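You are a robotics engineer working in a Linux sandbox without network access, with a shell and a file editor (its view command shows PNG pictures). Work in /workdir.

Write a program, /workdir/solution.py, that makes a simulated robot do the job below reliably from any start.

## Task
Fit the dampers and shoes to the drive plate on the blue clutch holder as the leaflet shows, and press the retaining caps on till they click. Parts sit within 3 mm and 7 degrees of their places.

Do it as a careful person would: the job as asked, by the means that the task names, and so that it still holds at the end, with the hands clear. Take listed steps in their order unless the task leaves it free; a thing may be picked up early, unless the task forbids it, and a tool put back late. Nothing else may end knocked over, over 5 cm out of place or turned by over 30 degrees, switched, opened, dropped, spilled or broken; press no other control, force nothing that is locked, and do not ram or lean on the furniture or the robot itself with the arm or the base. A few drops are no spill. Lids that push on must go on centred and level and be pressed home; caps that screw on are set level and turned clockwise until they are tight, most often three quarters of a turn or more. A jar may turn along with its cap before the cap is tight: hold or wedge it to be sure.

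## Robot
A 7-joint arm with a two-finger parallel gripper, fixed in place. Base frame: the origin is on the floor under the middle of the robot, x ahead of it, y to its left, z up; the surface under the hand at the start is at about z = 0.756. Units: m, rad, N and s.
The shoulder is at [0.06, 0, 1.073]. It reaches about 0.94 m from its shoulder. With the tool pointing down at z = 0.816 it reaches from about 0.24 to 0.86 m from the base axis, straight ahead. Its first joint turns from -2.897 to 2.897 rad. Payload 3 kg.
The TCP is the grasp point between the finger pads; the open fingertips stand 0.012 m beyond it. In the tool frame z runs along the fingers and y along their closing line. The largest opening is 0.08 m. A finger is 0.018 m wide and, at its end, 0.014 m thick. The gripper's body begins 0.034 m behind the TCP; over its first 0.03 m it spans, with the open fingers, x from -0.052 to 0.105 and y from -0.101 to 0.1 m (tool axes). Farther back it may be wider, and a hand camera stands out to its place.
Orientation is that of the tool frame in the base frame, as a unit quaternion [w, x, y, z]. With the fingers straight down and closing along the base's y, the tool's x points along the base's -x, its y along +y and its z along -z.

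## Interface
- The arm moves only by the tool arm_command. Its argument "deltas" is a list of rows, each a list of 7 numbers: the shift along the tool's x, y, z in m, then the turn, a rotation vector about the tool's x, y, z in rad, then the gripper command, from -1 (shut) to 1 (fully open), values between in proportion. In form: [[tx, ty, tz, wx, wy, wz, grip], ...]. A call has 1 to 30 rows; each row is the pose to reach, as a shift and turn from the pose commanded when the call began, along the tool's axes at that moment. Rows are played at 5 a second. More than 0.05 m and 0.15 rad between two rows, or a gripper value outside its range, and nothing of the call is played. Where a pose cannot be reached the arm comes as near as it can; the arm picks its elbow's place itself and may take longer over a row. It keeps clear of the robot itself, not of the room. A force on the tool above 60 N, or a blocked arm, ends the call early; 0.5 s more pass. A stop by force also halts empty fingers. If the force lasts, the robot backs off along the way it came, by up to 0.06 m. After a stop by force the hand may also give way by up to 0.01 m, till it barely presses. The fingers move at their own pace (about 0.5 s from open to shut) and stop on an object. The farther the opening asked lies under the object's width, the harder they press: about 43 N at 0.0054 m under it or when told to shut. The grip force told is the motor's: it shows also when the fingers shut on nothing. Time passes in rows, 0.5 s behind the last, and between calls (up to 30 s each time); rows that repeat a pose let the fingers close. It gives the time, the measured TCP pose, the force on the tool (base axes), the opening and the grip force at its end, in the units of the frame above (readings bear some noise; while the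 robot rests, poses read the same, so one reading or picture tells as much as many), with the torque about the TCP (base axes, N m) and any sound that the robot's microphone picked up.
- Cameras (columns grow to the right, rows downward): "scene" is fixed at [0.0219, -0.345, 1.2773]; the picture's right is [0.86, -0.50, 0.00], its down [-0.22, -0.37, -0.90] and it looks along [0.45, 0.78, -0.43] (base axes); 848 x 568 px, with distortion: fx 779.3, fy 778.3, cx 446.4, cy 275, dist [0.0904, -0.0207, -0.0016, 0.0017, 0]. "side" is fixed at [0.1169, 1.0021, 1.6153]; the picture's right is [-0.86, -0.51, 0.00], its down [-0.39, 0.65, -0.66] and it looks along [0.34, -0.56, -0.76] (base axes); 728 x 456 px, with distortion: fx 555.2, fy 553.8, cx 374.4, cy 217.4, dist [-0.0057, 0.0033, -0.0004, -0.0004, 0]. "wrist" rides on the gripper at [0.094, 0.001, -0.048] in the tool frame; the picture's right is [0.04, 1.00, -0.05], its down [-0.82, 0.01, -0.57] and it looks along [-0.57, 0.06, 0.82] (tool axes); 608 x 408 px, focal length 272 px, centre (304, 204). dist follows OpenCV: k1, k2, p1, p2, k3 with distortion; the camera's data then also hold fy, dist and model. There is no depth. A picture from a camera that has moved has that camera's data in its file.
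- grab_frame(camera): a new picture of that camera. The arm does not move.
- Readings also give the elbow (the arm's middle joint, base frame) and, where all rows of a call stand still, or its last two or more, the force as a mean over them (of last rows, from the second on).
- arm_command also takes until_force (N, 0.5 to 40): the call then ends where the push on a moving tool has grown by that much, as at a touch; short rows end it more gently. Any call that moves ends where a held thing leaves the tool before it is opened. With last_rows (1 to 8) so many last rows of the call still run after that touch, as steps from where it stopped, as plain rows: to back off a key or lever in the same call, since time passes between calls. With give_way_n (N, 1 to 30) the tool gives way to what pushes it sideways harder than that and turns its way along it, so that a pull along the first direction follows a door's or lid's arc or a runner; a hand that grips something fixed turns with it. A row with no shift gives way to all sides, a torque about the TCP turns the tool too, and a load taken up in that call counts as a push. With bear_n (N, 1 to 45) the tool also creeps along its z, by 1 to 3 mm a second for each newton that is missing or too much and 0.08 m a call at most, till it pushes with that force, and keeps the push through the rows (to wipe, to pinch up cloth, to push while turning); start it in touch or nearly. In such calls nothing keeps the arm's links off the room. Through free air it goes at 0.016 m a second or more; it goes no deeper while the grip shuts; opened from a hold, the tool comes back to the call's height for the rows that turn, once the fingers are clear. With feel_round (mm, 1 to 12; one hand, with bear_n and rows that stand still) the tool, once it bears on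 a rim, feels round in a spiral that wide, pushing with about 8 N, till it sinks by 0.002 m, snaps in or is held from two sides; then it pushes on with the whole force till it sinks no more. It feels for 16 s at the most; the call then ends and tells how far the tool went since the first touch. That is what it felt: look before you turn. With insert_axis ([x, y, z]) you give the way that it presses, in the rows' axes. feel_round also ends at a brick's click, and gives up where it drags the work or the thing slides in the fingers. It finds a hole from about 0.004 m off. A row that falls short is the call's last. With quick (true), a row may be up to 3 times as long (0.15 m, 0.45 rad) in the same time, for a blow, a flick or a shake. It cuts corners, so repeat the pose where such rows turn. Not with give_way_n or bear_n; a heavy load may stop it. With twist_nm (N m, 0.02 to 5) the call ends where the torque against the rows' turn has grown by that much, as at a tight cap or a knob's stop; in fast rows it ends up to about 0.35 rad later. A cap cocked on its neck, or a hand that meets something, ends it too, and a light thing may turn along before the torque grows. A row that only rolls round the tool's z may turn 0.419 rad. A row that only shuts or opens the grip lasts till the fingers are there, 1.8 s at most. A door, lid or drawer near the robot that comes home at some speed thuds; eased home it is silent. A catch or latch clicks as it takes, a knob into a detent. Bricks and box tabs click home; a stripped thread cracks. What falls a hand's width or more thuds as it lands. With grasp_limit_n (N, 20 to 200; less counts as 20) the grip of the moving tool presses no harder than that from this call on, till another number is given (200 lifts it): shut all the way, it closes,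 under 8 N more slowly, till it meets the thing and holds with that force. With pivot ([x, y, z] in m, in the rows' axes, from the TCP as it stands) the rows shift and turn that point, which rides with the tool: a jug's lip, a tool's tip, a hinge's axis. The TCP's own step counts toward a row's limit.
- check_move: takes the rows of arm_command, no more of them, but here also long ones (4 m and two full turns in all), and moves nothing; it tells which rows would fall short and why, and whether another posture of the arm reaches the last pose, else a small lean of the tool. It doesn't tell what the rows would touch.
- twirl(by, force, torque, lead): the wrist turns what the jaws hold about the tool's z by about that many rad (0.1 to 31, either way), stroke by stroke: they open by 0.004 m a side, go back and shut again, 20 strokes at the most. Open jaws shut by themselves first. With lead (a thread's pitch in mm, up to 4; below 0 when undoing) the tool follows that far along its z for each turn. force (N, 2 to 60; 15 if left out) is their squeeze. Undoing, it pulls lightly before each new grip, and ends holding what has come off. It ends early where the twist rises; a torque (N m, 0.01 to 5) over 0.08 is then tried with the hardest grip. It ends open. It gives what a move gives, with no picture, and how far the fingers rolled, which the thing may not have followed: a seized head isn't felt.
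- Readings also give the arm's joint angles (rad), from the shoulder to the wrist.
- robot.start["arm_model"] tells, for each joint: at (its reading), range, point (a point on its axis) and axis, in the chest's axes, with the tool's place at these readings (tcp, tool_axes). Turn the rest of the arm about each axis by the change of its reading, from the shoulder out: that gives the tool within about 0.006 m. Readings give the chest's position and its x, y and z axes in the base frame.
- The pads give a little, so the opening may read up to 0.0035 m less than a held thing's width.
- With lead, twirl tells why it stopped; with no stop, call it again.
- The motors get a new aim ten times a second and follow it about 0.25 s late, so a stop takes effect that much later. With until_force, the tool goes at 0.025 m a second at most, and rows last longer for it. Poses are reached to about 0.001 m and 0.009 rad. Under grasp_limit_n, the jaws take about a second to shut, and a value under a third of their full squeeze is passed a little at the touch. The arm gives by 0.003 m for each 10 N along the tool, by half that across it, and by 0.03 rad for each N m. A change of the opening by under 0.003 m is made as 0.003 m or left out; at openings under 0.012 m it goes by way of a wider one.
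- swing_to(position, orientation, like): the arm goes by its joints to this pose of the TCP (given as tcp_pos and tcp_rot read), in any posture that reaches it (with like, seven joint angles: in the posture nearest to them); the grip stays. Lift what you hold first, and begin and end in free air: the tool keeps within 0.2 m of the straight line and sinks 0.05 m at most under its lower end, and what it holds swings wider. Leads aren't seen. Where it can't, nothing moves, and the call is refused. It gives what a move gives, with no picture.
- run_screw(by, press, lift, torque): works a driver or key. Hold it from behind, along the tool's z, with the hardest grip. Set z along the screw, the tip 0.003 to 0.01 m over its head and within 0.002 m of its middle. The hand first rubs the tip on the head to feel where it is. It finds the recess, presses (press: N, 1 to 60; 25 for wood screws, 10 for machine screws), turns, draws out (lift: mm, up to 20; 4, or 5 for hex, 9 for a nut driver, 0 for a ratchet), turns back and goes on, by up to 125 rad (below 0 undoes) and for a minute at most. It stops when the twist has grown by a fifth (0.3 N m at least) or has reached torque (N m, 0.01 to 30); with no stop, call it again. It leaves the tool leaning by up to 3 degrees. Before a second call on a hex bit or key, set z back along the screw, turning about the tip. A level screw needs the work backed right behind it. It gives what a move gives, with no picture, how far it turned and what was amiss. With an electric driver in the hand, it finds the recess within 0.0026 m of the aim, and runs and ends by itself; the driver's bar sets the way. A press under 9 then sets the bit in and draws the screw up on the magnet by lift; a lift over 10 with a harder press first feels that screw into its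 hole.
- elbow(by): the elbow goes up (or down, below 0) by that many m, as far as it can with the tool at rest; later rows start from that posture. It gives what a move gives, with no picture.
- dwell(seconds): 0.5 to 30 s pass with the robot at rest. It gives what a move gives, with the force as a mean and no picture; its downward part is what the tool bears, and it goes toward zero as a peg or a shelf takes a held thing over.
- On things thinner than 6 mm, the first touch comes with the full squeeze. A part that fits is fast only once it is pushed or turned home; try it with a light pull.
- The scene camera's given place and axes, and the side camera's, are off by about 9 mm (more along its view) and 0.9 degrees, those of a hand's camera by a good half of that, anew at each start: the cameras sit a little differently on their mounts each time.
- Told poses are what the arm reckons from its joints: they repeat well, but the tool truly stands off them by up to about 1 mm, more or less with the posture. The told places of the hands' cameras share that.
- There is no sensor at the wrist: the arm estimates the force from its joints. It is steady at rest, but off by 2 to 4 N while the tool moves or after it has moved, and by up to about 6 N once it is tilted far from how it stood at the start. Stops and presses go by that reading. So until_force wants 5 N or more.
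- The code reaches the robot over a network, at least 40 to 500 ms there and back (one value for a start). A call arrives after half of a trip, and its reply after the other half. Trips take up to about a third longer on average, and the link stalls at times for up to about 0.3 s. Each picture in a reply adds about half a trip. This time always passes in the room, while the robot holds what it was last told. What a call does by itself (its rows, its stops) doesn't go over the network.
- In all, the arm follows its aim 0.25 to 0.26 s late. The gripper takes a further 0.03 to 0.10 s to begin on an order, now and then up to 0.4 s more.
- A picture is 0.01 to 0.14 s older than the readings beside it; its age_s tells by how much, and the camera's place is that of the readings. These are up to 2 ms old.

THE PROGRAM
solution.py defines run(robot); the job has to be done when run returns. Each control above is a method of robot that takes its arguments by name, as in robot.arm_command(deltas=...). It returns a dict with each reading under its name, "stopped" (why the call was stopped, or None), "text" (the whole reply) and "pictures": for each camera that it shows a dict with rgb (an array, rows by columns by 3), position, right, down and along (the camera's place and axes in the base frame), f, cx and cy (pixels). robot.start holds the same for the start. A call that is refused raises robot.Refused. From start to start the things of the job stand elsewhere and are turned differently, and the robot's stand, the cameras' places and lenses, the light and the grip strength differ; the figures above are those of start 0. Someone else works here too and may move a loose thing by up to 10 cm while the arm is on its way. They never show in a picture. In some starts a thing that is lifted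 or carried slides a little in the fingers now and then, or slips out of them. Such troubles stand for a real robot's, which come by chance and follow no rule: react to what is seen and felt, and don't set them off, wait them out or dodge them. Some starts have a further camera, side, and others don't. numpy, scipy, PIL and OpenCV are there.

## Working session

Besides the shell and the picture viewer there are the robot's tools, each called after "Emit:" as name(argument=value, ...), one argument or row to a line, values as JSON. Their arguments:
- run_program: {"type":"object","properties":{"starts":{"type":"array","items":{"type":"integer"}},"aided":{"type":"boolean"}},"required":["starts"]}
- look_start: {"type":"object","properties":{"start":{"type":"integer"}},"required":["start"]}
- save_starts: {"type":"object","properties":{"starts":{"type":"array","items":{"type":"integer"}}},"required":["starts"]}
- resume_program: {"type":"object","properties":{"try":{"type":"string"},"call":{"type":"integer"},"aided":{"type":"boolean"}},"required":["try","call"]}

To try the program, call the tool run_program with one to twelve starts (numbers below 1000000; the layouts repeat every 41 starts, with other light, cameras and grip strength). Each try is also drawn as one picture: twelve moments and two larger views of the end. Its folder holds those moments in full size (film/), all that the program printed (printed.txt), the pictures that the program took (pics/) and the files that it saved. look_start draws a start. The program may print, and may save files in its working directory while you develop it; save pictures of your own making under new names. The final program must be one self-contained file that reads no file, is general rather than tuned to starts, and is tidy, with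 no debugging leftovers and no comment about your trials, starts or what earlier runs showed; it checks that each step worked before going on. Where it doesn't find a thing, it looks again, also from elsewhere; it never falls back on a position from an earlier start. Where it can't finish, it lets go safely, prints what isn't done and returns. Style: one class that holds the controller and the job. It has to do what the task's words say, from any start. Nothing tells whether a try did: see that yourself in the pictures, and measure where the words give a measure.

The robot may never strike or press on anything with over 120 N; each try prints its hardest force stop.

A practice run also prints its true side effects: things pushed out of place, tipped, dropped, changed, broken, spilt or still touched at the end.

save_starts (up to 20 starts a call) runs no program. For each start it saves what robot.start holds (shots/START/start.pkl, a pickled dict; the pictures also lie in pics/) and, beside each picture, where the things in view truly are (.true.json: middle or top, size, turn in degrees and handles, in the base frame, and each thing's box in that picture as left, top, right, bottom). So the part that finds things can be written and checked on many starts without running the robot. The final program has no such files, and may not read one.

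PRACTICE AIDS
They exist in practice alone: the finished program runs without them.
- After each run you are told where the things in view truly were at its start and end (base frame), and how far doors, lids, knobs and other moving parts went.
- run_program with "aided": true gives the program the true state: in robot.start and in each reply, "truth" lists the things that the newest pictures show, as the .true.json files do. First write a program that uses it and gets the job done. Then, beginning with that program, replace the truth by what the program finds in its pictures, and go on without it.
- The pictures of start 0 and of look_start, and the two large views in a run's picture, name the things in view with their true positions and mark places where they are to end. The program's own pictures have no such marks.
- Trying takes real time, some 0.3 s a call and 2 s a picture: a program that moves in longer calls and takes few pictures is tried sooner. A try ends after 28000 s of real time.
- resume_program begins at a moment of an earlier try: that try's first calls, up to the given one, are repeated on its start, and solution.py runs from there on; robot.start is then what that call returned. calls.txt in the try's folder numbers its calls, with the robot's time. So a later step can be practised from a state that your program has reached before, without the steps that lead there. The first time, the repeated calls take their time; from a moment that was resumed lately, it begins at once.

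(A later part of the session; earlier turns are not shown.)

View /workdir/dev/m.png

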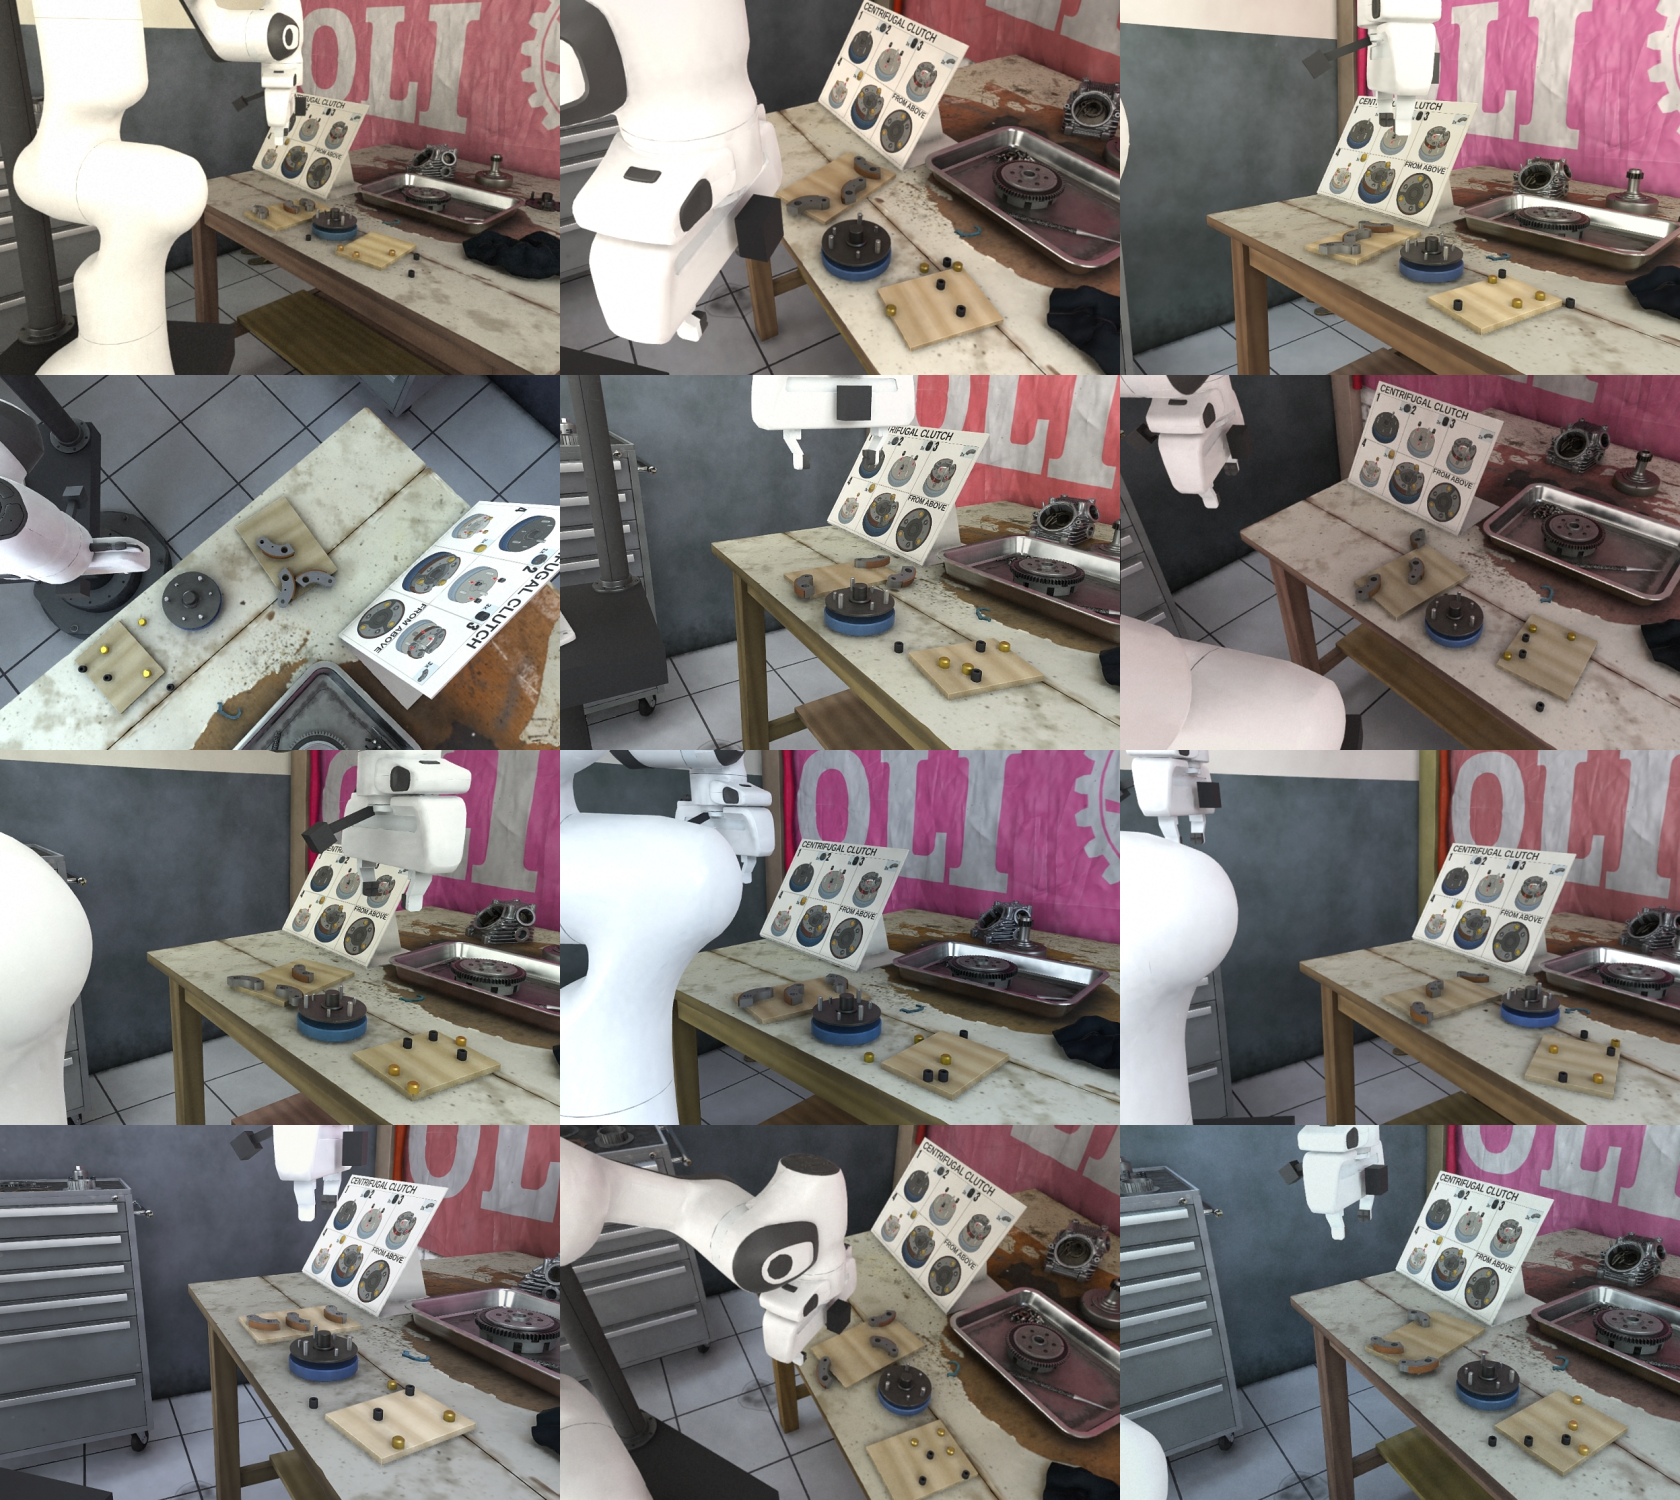

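```bash
cd /workdir; cat > dev/summ.py <<'E'
import pickle,json,glob,numpy as np
for s in range(43):
    d=pickle.load(open(f'shots/{s}/start.pkl','rb'))
    th={}
    for f in glob.glob(f'shots/{s}/pics/*.true.json'):
        for t in json.load(open(f))['things']:
            if 'centre' in t: th[(t['name'],tuple(t['centre']))]=t
            if 'size' not in t: print('   ??',t)
    w=d['pictures']['wrist']
    names={}
    for (n,c),t in th.items(): names.setdefault(n,[]).append(t)
    h=names['clutch holder'][0]
    out=f"{s} {list(d['pictures'])[2:]} f{w['f']} {w['rgb'].shape[:2]} {w.get('dist')} H{h['centre']} {h['size'][0]} "
    for n in ['clutch shoe','rubber damper','retaining cap']:
        out+=f" {n.split()[1]}:"+','.join(f"t{t.get('tilt')}r{np.hypot(*t['centre'][:2]):.2f}" for t in names.get(n,[]))
    sm=[t['centre'] for n in ['rubber damper','retaining cap'] for t in names[n]]
    sm=np.array(sm); D=np.linalg.norm(sm[:,None,:2]-sm[None,:,:2],axis=2)+np.eye(len(sm))
    print(out,'mind %.3f'%D.min())
E
python3 dev/summ.py
```

```text
0 ['side'] f271.6 (408, 608) None H[0.424, 0.302, 0.788] 0.114  shoe:t0r0.62,t0r0.67,t0r0.71 damper:t0r0.45,t0r0.44,t0r0.49 cap:t0r0.52,t0r0.57,t0r0.61 mind 0.035
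1 ['side'] f263.1 (408, 608) None H[0.337, 0.614, 0.798] 0.116  shoe:t0r0.71,t0r0.77,t0r0.81 damper:t0r0.64,t0r0.71,t0r0.62 cap:t0r0.60,t0r0.67,t0r0.60 mind 0.047
2 ['side'] f231.0 (408, 608) None H[0.367, 0.501, 0.799] 0.126  shoe:t0r0.65,t0r0.75,t0r0.84 damper:t0r0.70,t0r0.75,t0r0.70 cap:t0r0.60,t0r0.75,t0r0.70 mind 0.024
3 ['side'] f253.7 (408, 608) None H[0.482, 0.499, 0.791] 0.113  shoe:t0r0.68,t0r0.76,t0r0.83 damper:t0r0.73,t0r0.58,t0r0.73 cap:t0r0.70,t0r0.65,t0r0.70 mind 0.029
4 ['side'] f218.5 (408, 608) None H[0.246, 0.446, 0.788] 0.122  shoe:t0r0.74,t0r0.64,t0r0.68 damper:t0r0.58,t0r0.43,t0r0.48 cap:t0r0.44,t0r0.43,t0r0.52 mind 0.054
5 ['side'] f234.0 (408, 608) None H[0.247, 0.524, 0.794] 0.122  shoe:t0r0.50,t0r0.68,t17r0.70 damper:t0r0.75,t0r0.76,t0r0.64 cap:t0r0.71,t0r0.74,t0r0.80 mind 0.020
6 ['side'] f223.8 (408, 608) None H[0.328, 0.4, 0.794] 0.113  shoe:t0r0.52,t0r0.60,t12r0.73 damper:t0r0.58,t0r0.51,t0r0.55 cap:t0r0.61,t0r0.66,t0r0.53 mind 0.027
7 ['side'] f245.2 (408, 608) None H[0.49, 0.369, 0.802] 0.118  shoe:t0r0.70,t0r0.79,t0r0.67 damper:t0r0.67,t0r0.65,t0r0.61 cap:t0r0.54,t0r0.52,t0r0.69 mind 0.040
8 ['side'] f251.9 (408, 608) None H[0.485, 0.019, 0.801] 0.12  shoe:t0r0.53,t0r0.56,t0r0.65 damper:t0r0.44,t0r0.46,t0r0.60 cap:t0r0.53,t0r0.50,t0r0.43 mind 0.020
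9 ['side'] f227.0 (408, 608) None H[0.56, 0.509, 0.782] 0.11  shoe:t0r0.61,t0r0.74,t0r0.88 damper:t0r0.60,t0r0.72,t0r0.76 cap:t0r0.65,t180r0.77,t0r0.64 mind 0.050
10 ['side'] f236.8 (408, 608) None H[0.32, 0.566, 0.798] 0.115  shoe:t0r0.71,t0r0.76,t0r0.84 damper:t0r0.60,t0r0.68,t0r0.55 cap:t0r0.69,t0r0.59,t0r0.69 mind 0.044
11 ['side'] f228.1 (408, 608) None H[0.275, 0.517, 0.799] 0.111  shoe:t15r0.49,t0r0.64,t0r0.71 damper:t0r0.60,t0r0.52,t0r0.55 cap:t0r0.59,t0r0.60,t0r0.54 mind 0.038
12 ['side'] f258.6 (408, 608) None H[0.273, 0.622, 0.783] 0.11  shoe:t0r0.67,t0r0.71,t0r0.84 damper:t0r0.66,t0r0.58,t0r0.61 cap:t0r0.66,t0r0.70,t0r0.76 mind 0.028
13 ['side'] f236.6 (408, 608) None H[0.338, 0.602, 0.797] 0.122  shoe:t0r0.80,t0r0.86,t0r0.74 damper:t0r0.70,t0r0.77,t0r0.78 cap:t0r0.66,t0r0.74,t0r0.66 mind 0.046
14 ['side'] f228.0 (408, 608) None H[0.35, 0.621, 0.803] 0.125  shoe:t0r0.81,t0r0.76,t0r0.86 damper:t0r0.72,t0r0.64,t0r0.75 cap:t0r0.71,t0r0.62,t0r0.66 mind 0.036
15 ['side'] f227.5 (408, 608) None H[0.35, 0.376, 0.788] 0.122  shoe:t0r0.53,t0r0.59,t0r0.65 damper:t0r0.58,t0r0.60,t0r0.56 cap:t0r0.60,t0r0.47,t0r0.55 mind 0.018
16 ['side'] f248.6 (408, 608) None H[0.333, 0.486, 0.788] 0.107  shoe:t0r0.59,t0r0.68,t0r0.71 damper:t0r0.52,t0r0.46,t0r0.56 cap:t0r0.60,t0r0.60,t0r0.59 mind 0.045
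17 ['side'] f220.9 (408, 608) None H[0.314, 0.409, 0.792] 0.119  shoe:t0r0.49,t0r0.57,t0r0.51 damper:t0r0.58,t0r0.58,t0r0.50 cap:t0r0.59,t0r0.44,t0r0.46 mind 0.030
18 ['side'] f250.7 (408, 608) None H[0.351, 0.509, 0.79] 0.11  shoe:t0r0.56,t0r0.64,t0r0.76 damper:t0r0.57,t0r0.58,t0r0.51 cap:t0r0.56,t0r0.52,t0r0.63 mind 0.034
19 ['side'] f233.6 (408, 608) None H[0.293, 0.469, 0.796] 0.114  shoe:t0r0.64,t0r0.68,t0r0.73 damper:t90r0.56,t0r0.56,t0r0.45 cap:t0r0.50,t0r0.60,t0r0.62 mind 0.036
20 ['side'] f229.4 (408, 608) None H[0.33, 0.495, 0.783] 0.115  shoe:t0r0.55,t0r0.55,t0r0.73 damper:t0r0.56,t0r0.65,t0r0.50 cap:t0r0.57,t0r0.51,t90r0.46 mind 0.035
   ?? {'name': 'rag', 'centre': [0.774, 0.289, 0.783], 'corners': [[0.897, 0.391, 0.766], [0.676, 0.378, 0.773], [0.713, 0.216, 0.776], [0.891, 0.237, 0.777]], 'top_z': 0.813, 'own_corners': [[0.763, 0.295, 0.774], [0.804, 0.291, 0.765], [0.897, 0.391, 0.766], [0.676, 0.319, 0.77]], 'lies_open': 0.45, 'box': [261, 255, 361, 346]}
   ?? {'name': 'rag', 'centre': [0.774, 0.289, 0.783], 'corners': [[0.897, 0.391, 0.766], [0.676, 0.378, 0.773], [0.713, 0.216, 0.776], [0.891, 0.237, 0.777]], 'top_z': 0.813, 'own_corners': [[0.763, 0.295, 0.774], [0.804, 0.291, 0.765], [0.897, 0.391, 0.766], [0.676, 0.319, 0.77]], 'lies_open': 0.45, 'box': [449, 86, 547, 154]}
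   ?? {'name': 'rag', 'centre': [0.774, 0.289, 0.783], 'corners': [[0.897, 0.391, 0.766], [0.676, 0.378, 0.773], [0.713, 0.216, 0.776], [0.891, 0.237, 0.777]], 'top_z': 0.813, 'own_corners': [[0.763, 0.295, 0.774], [0.804, 0.291, 0.765], [0.897, 0.391, 0.766], [0.676, 0.319, 0.77]], 'lies_open': 0.45, 'box': [802, 441, 859, 536]}
21 ['side'] f255.0 (408, 608) None H[0.457, 0.5, 0.798] 0.122  shoe:t18r0.60,t12r0.65,t0r0.80 damper:t0r0.66,t0r0.55,t0r0.58 cap:t0r0.55,t180r0.47,t0r0.58 mind 0.031
22 ['side'] f269.5 (408, 608) None H[0.415, 0.579, 0.784] 0.118  shoe:t0r0.72,t0r0.74,t0r0.86 damper:t0r0.76,t0r0.62,t0r0.68 cap:t0r0.67,t113r0.71,t0r0.78 mind 0.041
23 ['side'] f260.6 (408, 608) None H[0.405, 0.447, 0.79] 0.112  shoe:t13r0.63,t0r0.70,t0r0.79 damper:t0r0.52,t0r0.60,t0r0.66 cap:t0r0.51,t0r0.66,t0r0.52 mind 0.048
24 ['side'] f261.7 (408, 608) None H[0.323, 0.605, 0.794] 0.111  shoe:t14r0.59,t0r0.69,t0r0.78 damper:t0r0.60,t0r0.57,t0r0.70 cap:t0r0.69,t0r0.55,t0r0.53 mind 0.031
25 ['side'] f236.3 (408, 608) None H[0.464, 0.404, 0.799] 0.11  shoe:t0r0.63,t0r0.77,t0r0.76 damper:t0r0.60,t0r0.55,t0r0.58 cap:t0r0.64,t0r0.67,t0r0.69 mind 0.034
26 ['side'] f238.3 (408, 608) None H[0.224, 0.502, 0.797] 0.114  shoe:t0r0.62,t0r0.76,t0r0.73 damper:t0r0.60,t0r0.62,t0r0.48 cap:t0r0.53,t0r0.57,t0r0.58 mind 0.032
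27 ['side'] f271.2 (408, 608) None H[0.459, 0.191, 0.784] 0.121  shoe:t0r0.53,t0r0.59,t0r0.68 damper:t0r0.61,t0r0.48,t0r0.61 cap:t0r0.48,t0r0.55,t0r0.47 mind 0.022
28 ['side'] f265.7 (408, 608) None H[0.684, 0.178, 0.791] 0.125  shoe:t14r0.78,t0r0.83,t0r0.94 damper:t0r0.69,t0r0.58,t0r0.64 cap:t0r0.75,t0r0.60,t0r0.60 mind 0.030
   ?? {'name': 'rag', 'centre': [0.782, -0.191, 0.786], 'corners': [[0.942, -0.188, 0.769], [0.761, -0.06, 0.776], [0.689, -0.211, 0.778], [0.841, -0.305, 0.78]], 'top_z': 0.816, 'own_corners': [[0.777, -0.18, 0.777], [0.807, -0.208, 0.768], [0.942, -0.188, 0.769], [0.724, -0.106, 0.773]], 'lies_open': 0.45, 'box': [185, 207, 299, 287]}
   ?? {'name': 'rag', 'centre': [0.782, -0.191, 0.786], 'corners': [[0.942, -0.188, 0.769], [0.761, -0.06, 0.776], [0.689, -0.211, 0.778], [0.841, -0.305, 0.78]], 'top_z': 0.816, 'own_corners': [[0.777, -0.18, 0.777], [0.807, -0.208, 0.768], [0.942, -0.188, 0.769], [0.724, -0.106, 0.773]], 'lies_open': 0.45, 'box': [443, 102, 539, 168]}
   ?? {'name': 'rag', 'centre': [0.782, -0.191, 0.786], 'corners': [[0.942, -0.188, 0.769], [0.761, -0.06, 0.776], [0.689, -0.211, 0.778], [0.841, -0.305, 0.78]], 'top_z': 0.816, 'own_corners': [[0.777, -0.18, 0.777], [0.807, -0.208, 0.768], [0.942, -0.188, 0.769], [0.724, -0.106, 0.773]], 'lies_open': 0.45, 'box': [799, 428, 882, 520]}
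29 ['side'] f234.9 (408, 608) None H[0.648, 0.209, 0.801] 0.12  shoe:t0r0.66,t0r0.71,t23r0.82 damper:t0r0.48,t0r0.51,t90r0.65 cap:t0r0.58,t0r0.62,t0r0.56 mind 0.042
30 ['side'] f247.7 (408, 608) None H[0.142, 0.499, 0.782] 0.116  shoe:t11r0.57,t0r0.71,t0r0.77 damper:t0r0.48,t0r0.59,t0r0.55 cap:t0r0.45,t0r0.51,t0r0.63 mind 0.045
31 ['side'] f247.4 (408, 608) None H[0.58, 0.037, 0.797] 0.11  shoe:t20r0.61,t0r0.69,t24r0.78 damper:t0r0.63,t0r0.54,t0r0.65 cap:t0r0.69,t0r0.54,t0r0.60 mind 0.046
32 ['side'] f224.8 (408, 608) None H[0.524, 0.473, 0.801] 0.125  shoe:t0r0.61,t0r0.64,t0r0.81 damper:t0r0.71,t0r0.63,t0r0.70 cap:t180r0.77,t0r0.60,t0r0.66 mind 0.061
   ?? {'name': 'rag', 'centre': [0.703, 0.305, 0.775], 'corners': [[0.819, 0.415, 0.758], [0.6, 0.388, 0.765], [0.648, 0.228, 0.767], [0.824, 0.261, 0.769]], 'top_z': 0.805, 'own_corners': [[0.692, 0.31, 0.766], [0.733, 0.309, 0.757], [0.819, 0.415, 0.758], [0.603, 0.329, 0.762]], 'lies_open': 0.45, 'box': [266, 227, 360, 315]}
   ?? {'name': 'rag', 'centre': [0.703, 0.305, 0.775], 'corners': [[0.819, 0.415, 0.758], [0.6, 0.388, 0.765], [0.648, 0.228, 0.767], [0.824, 0.261, 0.769]], 'top_z': 0.805, 'own_corners': [[0.692, 0.31, 0.766], [0.733, 0.309, 0.757], [0.819, 0.415, 0.758], [0.603, 0.329, 0.762]], 'lies_open': 0.45, 'box': [678, 362, 757, 465]}
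   ?? {'name': 'rag', 'centre': [0.703, 0.305, 0.775], 'corners': [[0.819, 0.415, 0.758], [0.6, 0.388, 0.765], [0.648, 0.228, 0.767], [0.824, 0.261, 0.769]], 'top_z': 0.805, 'own_corners': [[0.692, 0.31, 0.766], [0.733, 0.309, 0.757], [0.819, 0.415, 0.758], [0.603, 0.329, 0.762]], 'lies_open': 0.45, 'box': [709, 114, 869, 247]}
33 ['side'] f238.3 (408, 608) None H[0.302, 0.496, 0.789] 0.117  shoe:t0r0.59,t0r0.65,t0r0.72 damper:t0r0.47,t0r0.58,t0r0.49 cap:t0r0.55,t0r0.56,t0r0.42 mind 0.031
34 ['side'] f236.6 (408, 608) None H[0.447, 0.3, 0.789] 0.109  shoe:t0r0.59,t0r0.67,t0r0.76 damper:t0r0.51,t0r0.56,t0r0.60 cap:t0r0.57,t0r0.62,t180r0.45 mind 0.044
35 ['side'] f269.9 (408, 608) None H[0.312, 0.553, 0.791] 0.123  shoe:t0r0.57,t0r0.67,t0r0.78 damper:t0r0.69,t90r0.70,t0r0.67 cap:t0r0.61,t0r0.67,t0r0.62 mind 0.029
36 ['side'] f222.0 (408, 608) None H[0.333, 0.59, 0.783] 0.108  shoe:t0r0.62,t0r0.71,t0r0.81 damper:t0r0.70,t0r0.69,t0r0.70 cap:t0r0.64,t0r0.66,t0r0.60 mind 0.020
37 ['side'] f267.0 (408, 608) None H[0.226, 0.637, 0.785] 0.11  shoe:t0r0.66,t0r0.72,t0r0.82 damper:t0r0.65,t0r0.76,t0r0.63 cap:t0r0.72,t0r0.75,t0r0.59 mind 0.035
38 ['side'] f266.4 (408, 608) None H[0.433, 0.384, 0.804] 0.125  shoe:t0r0.59,t0r0.66,t0r0.73 damper:t0r0.63,t0r0.65,t0r0.70 cap:t0r0.52,t0r0.61,t0r0.56 mind 0.040
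39 ['side'] f258.3 (408, 608) None H[0.408, 0.463, 0.787] 0.114  shoe:t12r0.62,t0r0.73,t0r0.86 damper:t0r0.52,t0r0.59,t0r0.66 cap:t0r0.56,t0r0.61,t0r0.60 mind 0.044
40 ['side'] f260.1 (408, 608) None H[0.535, 0.429, 0.785] 0.111  shoe:t0r0.77,t0r0.68,t0r0.82 damper:t0r0.60,t0r0.66,t90r0.58 cap:t0r0.55,t0r0.71,t0r0.70 mind 0.031
   ?? {'name': 'rag', 'centre': [0.768, -0.026, 0.775], 'corners': [[0.92, 0.023, 0.758], [0.71, 0.093, 0.765], [0.685, -0.072, 0.767], [0.858, -0.118, 0.769]], 'top_z': 0.805, 'own_corners': [[0.76, -0.016, 0.766], [0.797, -0.035, 0.757], [0.92, 0.023, 0.758], [0.688, 0.039, 0.762]], 'lies_open': 0.45, 'box': [243, 210, 372, 311]}
   ?? {'name': 'rag', 'centre': [0.768, -0.026, 0.775], 'corners': [[0.92, 0.023, 0.758], [0.71, 0.093, 0.765], [0.685, -0.072, 0.767], [0.858, -0.118, 0.769]], 'top_z': 0.805, 'own_corners': [[0.76, -0.016, 0.766], [0.797, -0.035, 0.757], [0.92, 0.023, 0.758], [0.688, 0.039, 0.762]], 'lies_open': 0.45, 'box': [395, 123, 492, 177]}
   ?? {'name': 'rag', 'centre': [0.768, -0.026, 0.775], 'corners': [[0.92, 0.023, 0.758], [0.71, 0.093, 0.765], [0.685, -0.072, 0.767], [0.858, -0.118, 0.769]], 'top_z': 0.805, 'own_corners': [[0.76, -0.016, 0.766], [0.797, -0.035, 0.757], [0.92, 0.023, 0.758], [0.688, 0.039, 0.762]], 'lies_open': 0.45, 'box': [707, 394, 868, 530]}
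41 ['side'] f262.5 (408, 608) None H[0.424, 0.302, 0.788] 0.114  shoe:t0r0.62,t0r0.67,t0r0.71 damper:t0r0.45,t0r0.44,t0r0.49 cap:t0r0.52,t0r0.57,t0r0.61 mind 0.035
42 ['side'] f264.4 (408, 608) None H[0.337, 0.614, 0.798] 0.116  shoe:t0r0.71,t0r0.77,t0r0.81 damper:t0r0.64,t0r0.71,t0r0.62 cap:t0r0.60,t0r0.67,t0r0.60 mind 0.047
```

```bash
cd /workdir; cat > dev/base.py <<'E'
import numpy as np, cv2, pickle
from scipy.spatial.transform import Rotation as Rot

def q2R(q): return Rot.from_quat([q[1],q[2],q[3],q[0]]).as_matrix()
def R2q(R):
    x,y,z,w=Rot.from_matrix(R).as_quat(); return [w,x,y,z]
def down(yaw, pitch=0.0):
    """yaw: the direction in which the camera looks; pitch>0 leans the fingers toward the camera side so that it looks down"""
    return Rot.from_euler('z',yaw).as_matrix()@np.diag([-1.,1,-1])@Rot.from_euler('y',pitch).as_matrix()
class B:
    def __init__(s,robot):
        s.r=robot; s.last=robot.start
        s.p=np.array(s.last['tcp_pos'],float); s.R=q2R(s.last['tcp_rot']); s.g=1.0
        w=robot.start['pictures'].get('wrist')
        if w is None: w=robot.grab_frame(camera='wrist')['pictures']['wrist']
        s.cp=s.R.T@(np.array(w['position'])-s.p); s.cR=s.R.T@np.array([w['right'],w['down'],w['along']]).T
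        s.log=[]
    def move(s,p,R=None,g=None,step=0.04,rstep=0.13,hold=0,**kw):
        R=s.R if R is None else R
        if g is not None: s.g=g
        p=np.array(p,float)
        while True:
            d=s.R.T@(p-s.p); w=Rot.from_matrix(s.R.T@R).as_rotvec()
            n=max(1,int(np.ceil(max(np.linalg.norm(d)/step,np.linalg.norm(w)/rstep))))
            m=min(n,30-hold)
            rows=[list(d*k/n)+list(w*k/n)+[s.g] for k in range(1,m+1)]
            rows+= [rows[-1]]*hold
            s.last=s.r.arm_command(deltas=[[float(v) for v in r] for r in rows],**kw)
            s.p=s.p+s.R@(d*m/n); s.R=s.R@Rot.from_rotvec(w*m/n).as_matrix()
            if s.last['stopped']:
                s.p=np.array(s.last['tcp_pos']); s.R=q2R(s.last['tcp_rot']); break
            if m==n: break
        return s.last
    def view(s,target,dist,R):
        c=np.array(target)-R@s.cR[:,2]*dist
        return c-R@s.cp
    def snap(s,name,cam='wrist'):
        r=s.r.grab_frame(camera=cam)
        s.log.append((name,r))
        return r
    def save(s): pickle.dump(s.log,open('log.pkl','wb'))
E
cat dev/base.py > solution.py; cat >> solution.py <<'E'
def run(robot):
    b=B(robot)
    print(robot.start.get('truth'))
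    print([m for m in dir(robot) if not m.startswith('_')])
    R=down(np.radians(55),np.radians(-15))
    r=b.move([0.50,0.50,1.03],R); print(r['text'], list(r), list(r['pictures'])); print(b.p)
    b.snap('leaf')
    r=b.move([0.50,0.56,1.0],down(np.radians(40),np.radians(-25))); 
    b.snap('leaf2')
    r=b.move([0.42,0.35,1.0],down(np.radians(40),0)); 
    H=[0.424,0.302,0.80]
    for yaw,pitch,dist in [(40,35,0.17),(40,0,0.15),(-20,0,0.13),(100,0,0.13)]:
        R=down(np.radians(yaw),np.radians(pitch))
        r=b.move(b.view(H,dist,R),R); print(r['text'],b.p)
        b.snap('H')
    for T in [[0.428,0.512,0.774],[0.49,0.1,0.773]]:
        b.move([T[0],T[1],0.95])
        for yaw,pitch,dist in [(40,35,0.11),(40,0,0.11)]:
            R=down(np.radians(yaw),np.radians(pitch))
            r=b.move(b.view(T,dist,R),R); print(r['text'],b.p)
            r=b.snap('S')
    print(r['text'],r.get('truth'))
    b.save()
E
```

```text
(no output)
```

Emit:
run_program(
  starts=[0],
  aided=true,
)

```text
start 0: the program ran to its end; ended at 34 s after 23 calls; force stops 0; side effects: none; picture: runs/004_start0/film.png
truly, at the start (base frame, m): clutch holder middle [0.424, 0.302, 0.788], turned -172.0 degrees; rubber damper middle [0.434, 0.124, 0.773], turned 129.0 degrees; clutch shoe middle [0.34, 0.517, 0.774], turned -133.0 degrees; rubber damper middle [0.403, 0.172, 0.773], turned -38.0 degrees; clutch shoe middle [0.428, 0.512, 0.774], turned -25.0 degrees; rubber damper middle [0.477, 0.105, 0.773], turned 145.0 degrees; clutch shoe middle [0.548, 0.45, 0.764], turned -46.0 degrees; retaining cap middle [0.511, 0.096, 0.772], turned 33.0 degrees; retaining cap middle [0.557, 0.128, 0.772], turned -115.0 degrees; retaining cap middle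 [0.592, 0.127, 0.762], turned -138.0 degrees; damper board middle [0.483, 0.151, 0.762], turned -77.0 degrees; broken clip middle [0.603, 0.35, 0.758], turned -93.0 degrees
truly, at the end (base frame, m): clutch holder middle [0.424, 0.302, 0.788], turned -172.0 degrees; rubber damper middle [0.434, 0.124, 0.773], turned 129.0 degrees; clutch shoe middle [0.34, 0.517, 0.774], turned -133.0 degrees; rubber damper middle [0.403, 0.172, 0.773], turned -38.0 degrees; clutch shoe middle [0.428, 0.512, 0.774], turned -25.0 degrees; rubber damper middle [0.477, 0.105, 0.773], turned 145.0 degrees; clutch shoe middle [0.548, 0.45, 0.764], turned -46.0 degrees; retaining cap middle [0.511, 0.096, 0.772], turned 33.0 degrees; retaining cap middle [0.557, 0.128, 0.772], turned -115.0 degrees; retaining cap middle [0.592, 0.127, 0.762], turned -138.0 degrees; damper board middle [0.483, 0.151, 0.762], turned -77.0 degrees; broken clip middle [0.603, 0.35, 0.758], turned -93.0 degrees; rag middle [0.768, -0.026, 0.775], its own corners [[0.76, -0.017, 0.766], [0.797, -0.035, 0.757], [0.92, 0.023, 0.758], [0.688, 0.038, 0.762]], 45% lying open; hand file middle [0.815, 0.245, 0.761], turned -42.0 degrees; steel tray middle [0.836, 0.327, 0.779], turned -74.0 degrees; snap ring middle [0.828, 0.359, 0.8], turned -29.0 degrees
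5655 0.1136036  0.815446  ]
taken [{'name': 'clutch holder', 'centre': [0.424, 0.302, 0.788], 'size': [0.114, 0.114, 0.063], 'yaw': -172.0, 'tilt': 0, 'foot_top_z': [0.756, 0.819]}, {'name': 'rubber damper', 'centre': [0.434, 0.124, 0.773], 'size': [0.013, 0.013, 0.013], 'yaw': 129.0, 'tilt': 0, 'foot_top_z': [0.767, 0.78]}, {'name': 'clutch shoe', 'centre': [0.34, 0.517, 0.774], 'size': [0.057, 0.065, 0.015], 'yaw': -133.0, 'tilt': 0, 'foot_top_z': [0.767, 0.781]}, {'name': 'rubber damper', 'centre': [0.403, 0.172, 0.773], 'size': [0.013, 0.013, 0.013], 'yaw': -38.0, 'tilt': 0, 'foot_top_z': [0.767, 0.78]}, {'name': 'clutch shoe', 'centre': [0.428, 0.512, 0.774], 'size': [0.057, 0.065, 0.015], 'yaw': -25.0, 'tilt': 0, 'foot_top_z': [0.767, 0.781]}, {'name': 'rubber damper', 'centre': [0.477, 0.105, 0.773], 'size': [0.013, 0.013, 0.013], 'yaw': 145.0, 'tilt': 0, 'foot_top_z': [0.767, 0.78]}, {'name': 'clutch shoe', 'centre': [0.548, 0.45, 0.764], 'size': [0.057, 0.065, 0.015], 'yaw': -46.0, 'tilt': 0, 'foot_top_z': [0.756, 0.771]}, {'name': 'retaining cap', 'centre': [0.511, 0.096, 0.772], 'size': [0.015, 0.015, 0.011], 'yaw': 33.0, 'tilt': 0, 'foot_top_z': [0.767, 0.778]}, {'name': 'retaining cap', 'centre': [0.557, 0.128, 0.772], 'size': [0.015, 0.015, 0.011], 'yaw': -115.0, 'tilt': 0, 'foot_top_z': [0.767, 0.778]}, {'name': 'retaining cap', 'centre': [0.592, 0.127, 0.762], 'size': [0.015, 0.015, 0.011], 'yaw': -138.0, 'tilt': 0, 'foot_top_z': [0.756, 0.767]}, {'name': 'damper board', 'centre': [0.483, 0.151, 0.762], 'size': [0.125, 0.148, 0.011], 'yaw': -77.0, 'tilt': 0, 'foot_top_z': [0.756, 0.767]}, {'name': 'broken clip', 'centre': [0.603, 0.35, 0.758], 'size': [0.03, 0.052, 0.004], 'yaw': -93.0, 'tilt': 180, 'foot_top_z': [0.756, 0.76]}, {'name': 'rag', 'centre':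 [0.768, -0.026, 0.775], 'corners': [[0.92, 0.023, 0.758], [0.71, 0.093, 0.765], [0.685, -0.072, 0.767], [0.858, -0.118, 0.769]], 'top_z': 0.805, 'own_corners': [[0.76, -0.017, 0.766], [0.797, -0.035, 0.757], [0.92, 0.023, 0.758], [0.688, 0.038, 0.762]], 'lies_open': 0.45}, {'name': 'hand file', 'centre': [0.815, 0.245, 0.761], 'size': [0.234, 0.014, 0.005], 'yaw': -42.0, 'tilt': 0, 'foot_top_z': [0.758, 0.763]}, {'name': 'steel tray', 'centre': [0.836, 0.327, 0.779], 'size': [0.418, 0.299, 0.045], 'yaw': -74.0, 'tilt': 0, 'foot_top_z': [0.756, 0.801]}, {'name': 'snap ring', 'centre': [0.828, 0.359, 0.8], 'size': [0.117, 0.117, 0.002], 'yaw': -29.0, 'tilt': 0, 'foot_top_z': [0.799, 0.801]}]
```

```bash
cd /workdir; ls -R runs/004_start0 | head -80; cut -c1-400 runs/004_start0/printed.txt | head -120; cat runs/004_start0/calls.txt | cut -c1-200
```

```text
runs/004_start0:
calls.txt
film
film.png
log.pkl
pics
printed.txt
solution.py

runs/004_start0/film:
00_0s.png
01_7s.png
02_7s.png
03_14s.png
04_14s.png
05_21s.png
06_21s.png
07_26s.png
08_26s.png
09_32s.png
10_32s.png
11_34s.png

runs/004_start0/pics:
000_scene.json
000_scene.png
000_side.json
000_side.png
000_wrist.json
000_wrist.png
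002_wrist.json
002_wrist.png
004_wrist.json
004_wrist.png
008_wrist.json
008_wrist.png
010_wrist.json
010_wrist.png
013_wrist.json
013_wrist.png
015_wrist.json
015_wrist.png
019_wrist.json
019_wrist.png
022_wrist.json
022_wrist.png
026_wrist.json
026_wrist.png
028_wrist.json
028_wrist.png
[{'name': 'clutch holder', 'centre': [0.424, 0.302, 0.788], 'size': [0.114, 0.114, 0.063], 'yaw': -172.0, 'tilt': 0, 'foot_top_z': [0.756, 0.819]}, {'name': 'rubber damper', 'centre': [0.434, 0.124, 0.773], 'size': [0.013, 0.013, 0.013], 'yaw': 129.0, 'tilt': 0, 'foot_top_z': [0.767, 0.78]}, {'name': 'clutch shoe', 'centre': [0.34, 0.517, 0.774], 'size': [0.057, 0.065, 0.015], 'yaw': -133.0, 'tilt
['Refused', 'start']
time_s: 3.4
tcp_pos: [0.5001, 0.5001, 1.0297]
tcp_rot: [0.114, -0.457, 0.88, 0.061]
contact_force: [1.0, 0.3, 0.0]
wrist_torque: [-0.24, 0.19, -0.07]
opening: 0.0799
grip_force: 0.2
joint angles: [0.567, 0.284, 0.295, 1.895, -0.073, 0.719, -0.066]
elbow: [0.1859, 0.109, 1.354]
joints allow a turn about the tool's z of: [2.269, -4.014]
chest position: [0.0001, -0.0, 1.0731]
chest axes: [[1.0, 0.0, 0.0], [0.0, 1.0, 0.0], [0.0, 0.0, 1.0]] ['stopped', 'text', 'time_s', 'tcp_pos', 'tcp_rot', 'contact_force', 'wrist_torque', 'opening', 'grip_force', 'joint angles', 'elbow', "joints allow a turn about the tool's z of", 'chest position', 'chest axes', 'truth', 'pictures'] []
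[0.5  0.5  1.03]
time_s: 9.5
tcp_pos: [0.4697, 0.3249, 0.8775]
tcp_rot: [-0.283, -0.327, 0.896, -0.103]
contact_force: [-1.2, 0.3, 0.5]
wrist_torque: [0.03, -0.3, 0.26]
opening: 0.0799
grip_force: 0.1
joint angles: [0.571, 0.546, 0.119, 1.784, -0.066, 1.428, 0.023]
elbow: [0.2519, 0.1349, 1.3008]
joints allow a turn about the tool's z of: [2.793, -4.189]
chest position: [0.0001, -0.0, 1.0731]
chest axes: [[1.0, 0.0, 0.0], [0.0, 1.0, 0.0], [0.0, 0.0, 1.0]] [0.46917787 0.32493049 0.87722294]
time_s: 11.4
tcp_pos: [0.4366, 0.2986, 0.8752]
tcp_rot: [0.0, -0.341, 0.94, 0.0]
contact_force: [0.2, -1.4, -0.5]
wrist_torque: [0.18, 0.21, 0.08]
opening: 0.0799
grip_force: 0.0
joint angles: [0.529, 0.152, 0.138, 2.466, -0.042, 0.527, 0.003]
elbow: [0.165, 0.075, 1.373]
joints allow a turn about the tool's z of: [2.094, -4.363]
chest position: [-0.0, -0.0002, 1.0731]
chest axes: [[1.0, 0.0, 0.0001], [0.0, 1.0, 0.0002], [-0.0001, -0.0002, 1.0]] [0.43635935 0.29901641 0.87519   ]
time_s: 14.0
tcp_pos: [0.4386, 0.2876, 0.8594]
tcp_rot: [-0.001, 0.176, 0.984, 0.0]
contact_force: [0.2, 0.5, -0.2]
wrist_torque: [-0.02, 0.01, 0.01]
opening: 0.0799
grip_force: 0.0
joint angles: [0.625, 0.18, 0.023, 2.484, -0.005, 0.48, 1.007]
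elbow: [0.17, 0.0819, 1.369]
joints allow a turn about the tool's z of: [1.222, -5.411]
chest position: [0.0001, -0.0, 1.0731]
chest axes: [[1.0, 0.0, 0.0], [0.0, 1.0, 0.0], [0.0, 0.0, 1.0]] [0.43875258 0.2870678  0.858818  ]
time_s: 18.3
tcp_pos: [0.4297, 0.3228, 0.8591]
tcp_rot: [0.001, 0.767, -0.642, 0.001]
contact_force: [0.2, -0.7, -1.5]
wrist_torque: [0.05, -0.01, -0.18]
opening: 0.0799
grip_force: 0.1
joint angles: [0.379, 0.227, 0.323, 2.429, -0.152, 0.504, -0.922]
elbow: [0.1869, 0.079, 1.3631]
joints allow a turn about the tool's z of: [3.142, -3.316]
chest position: [0.0001, -0.0, 1.0731]
chest axes: [[1.0, 0.0, 0.0], [0.0, 1.0, 0.0], [0.0, 0.0, 1.0]] [0.42955538 0.32224221 0.858818  ]
time_s: 23.9
tcp_pos: [0.4701, 0.5368, 0.7944]
tcp_rot: [-0.277, -0.335, 0.895, -0.101]
contact_force: [-1.3, 0.5, -0.5]
wrist_torque: [-0.05, -0.19, 0.18]
opening: 0.0799
grip_force: 0.0
joint angles: [0.838, 1.384, 0.157, 0.497, -0.04, 1.852, 0.199]
elbow: [0.2681, 0.251, 1.052]
out of reach, approached as far as the arm can: row 10 (row 10: the arm is stretched; short by 0.003 m and 0.017 rad)
joints allow a turn about the tool's z of: [1.92, -3.84]
chest position: [0.0001, -0.0, 1.0731]
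chest axes: [[1.0, 0.0, 0.0], [0.0, 1.0, 0.0], [0.0, 0.0, 1.0]] [0.47069653 0.53772018 0.79133874]
time_s: 26.2
tcp_pos: [0.4559, 0.5236, 0.8195]
tcp_rot: [0.004, -0.35, 0.937, 0.003]
contact_force: [0.1, 0.4, 0.1]
wrist_torque: [-0.04, 0.02, -0.05]
opening: 0.0799
grip_force: 0.0
joint angles: [0.808, 0.668, 0.124, 1.791, -0.12, 0.677, 0.283]
elbow: [0.232, 0.1951, 1.2699]
joints allow a turn about the tool's z of: [2.443, -4.363]
chest position: [0.0001, -0.0, 1.0731]
chest axes: [[1.0, 0.0, 0.0], [0.0, 1.0, 0.0], [0.0, 0.0, 1.0]] [0.45625655 0.5256036  0.816446  ]
time_s: 31.9
tcp_pos: [0.5398, 0.1271, 0.7882]
tcp_rot: [-0.279, -0.336, 0.894, -0.102]
contact_force: [0.4, 1.0, -0.2]
wrist_torque: [-0.17, -0.18, 0.19]
opening: 0.0799
grip_force: 0.1
joint angles: [0.386, 0.62, -0.059, 1.941, -0.194, 1.155, -0.26]
elbow: [0.2939, 0.0898, 1.2819]
joints allow a turn about the tool's z of: [3.142, -3.84]
chest position: [0.0003, 0.0001, 1.0731]
chest axes: [[1.0, 0.0, -0.0002], [0.0, 1.0, -0.0001], [0.0002, 0.0001, 1.0]] [0.53269653 0.12572018 0.79033874]
time_s: 33.7
tcp_pos: [0.5252, 0.1139, 0.8136]
tcp_rot: [0.005, -0.351, 0.936, 0.003]
contact_force: [1.1, -0.6, -0.8]
wrist_torque: [0.17, 0.07, 0.01]
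opening: 0.0799
grip_force: 0.1
joint angles: [0.199, 0.309, 0.037, 2.468, -0.01, 0.356, -0.473]
elbow: [0.2309, 0.0372, 1.3491]
joints allow a turn about the tool's z of: [3.316, -3.84]
chest position: [0.0001, -0.0, 1.0731]
chest axes: [[1.0, 0.0, 0.0], [0.0, 1.0, 0.0], [0.0, 0.0, 1.0]] [0.51825655 0.1136036  0.815446  ]
taken [{'name': 'clutch holder', 'centre': [0.424, 0.302, 0.788], 'size': [0.114, 0.114, 0.063], 'yaw': -172.0, 'tilt': 0, 'foot_top_z': [0.756, 0.819]}, {'name': 'rubber damper', 'centre': [0.434, 0.124, 0.773], 'size': [0.013, 0.013, 0.013], 'yaw': 129.0, 'tilt': 0, 'foot_top_z': [0.767, 0.78]}, {'name': 'clutch shoe', 'centre': [0.34, 0.517, 0.774], 'size': [0.057, 0.065, 0.015], 'yaw': -133.0,
1 3.4 s arm_command
2 3.5 s grab_frame
3 4.8 s arm_command
4 5.0 s grab_frame
5 7.0 s arm_command
6 9.5 s arm_command
7 9.7 s grab_frame
8 11.4 s arm_command
9 11.5 s grab_frame
10 14.0 s arm_command
11 14.2 s grab_frame
12 18.3 s arm_command
13 18.4 s grab_frame
14 21.1 s arm_command
15 23.9 s arm_command
16 24.1 s grab_frame
17 26.2 s arm_command
18 26.3 s grab_frame
19 30.2 s arm_command
20 31.9 s arm_command
21 32.0 s grab_frame
22 33.7 s arm_command
23 33.9 s grab_frame
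```

View /workdir/runs/004_start0/film.png

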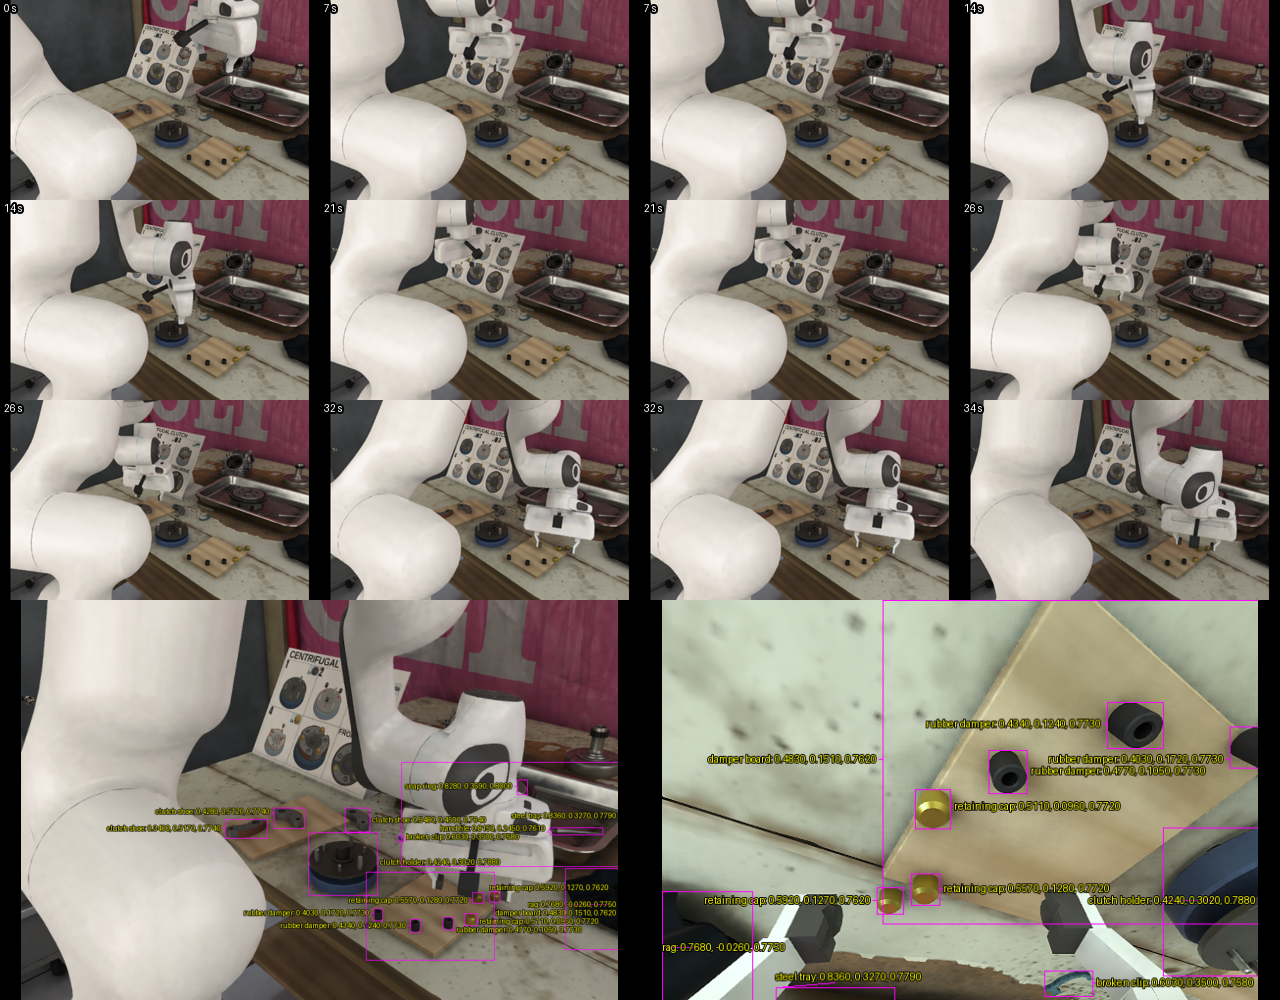

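```bash
cd /workdir; cat > dev/mont.py <<'E'
import sys,cv2,numpy as np
def mont(files,cols=2,scale=1.0,rot=False,out='/workdir/dev/m.png',crop=None):
    ims=[]
    for f in files:
        im=cv2.imread(f) if isinstance(f,str) else f
        if crop: im=im[crop[1]:crop[3],crop[0]:crop[2]]
        if rot: im=cv2.rotate(im,cv2.ROTATE_180)
        im=cv2.resize(im,None,fx=scale,fy=scale,interpolation=cv2.INTER_CUBIC if scale>1 else cv2.INTER_AREA)
        if isinstance(f,str): cv2.putText(im,'/'.join(f.split('/')[-3::2]),(3,14),0,0.45,(255,0,255),1)
        ims.append(im)
    h=max(i.shape[0] for i in ims); w=max(i.shape[1] for i in ims)
    ims=[np.pad(i,((0,h-i.shape[0]),(0,w-i.shape[1]),(0,0))) for i in ims]
    while len(ims)%cols: ims.append(np.zeros_like(ims[0]))
    cv2.imwrite(out,np.vstack([np.hstack(ims[i:i+cols]) for i in range(0,len(ims),cols)]))
if __name__=='__main__':
    mont(sys.argv[4:],int(sys.argv[1]),float(sys.argv[2]),sys.argv[3]=='1')
E
python3 dev/mont.py 1 2.4 1 runs/004_start0/pics/00{2,4}_wrist.png; cp dev/m.png dev/m1.png;  python3 dev/mont.py 2 1.6 1 runs/004_start0/pics/0{08,10,13,15,19,22}_wrist.png
```

```text
(no output)
```

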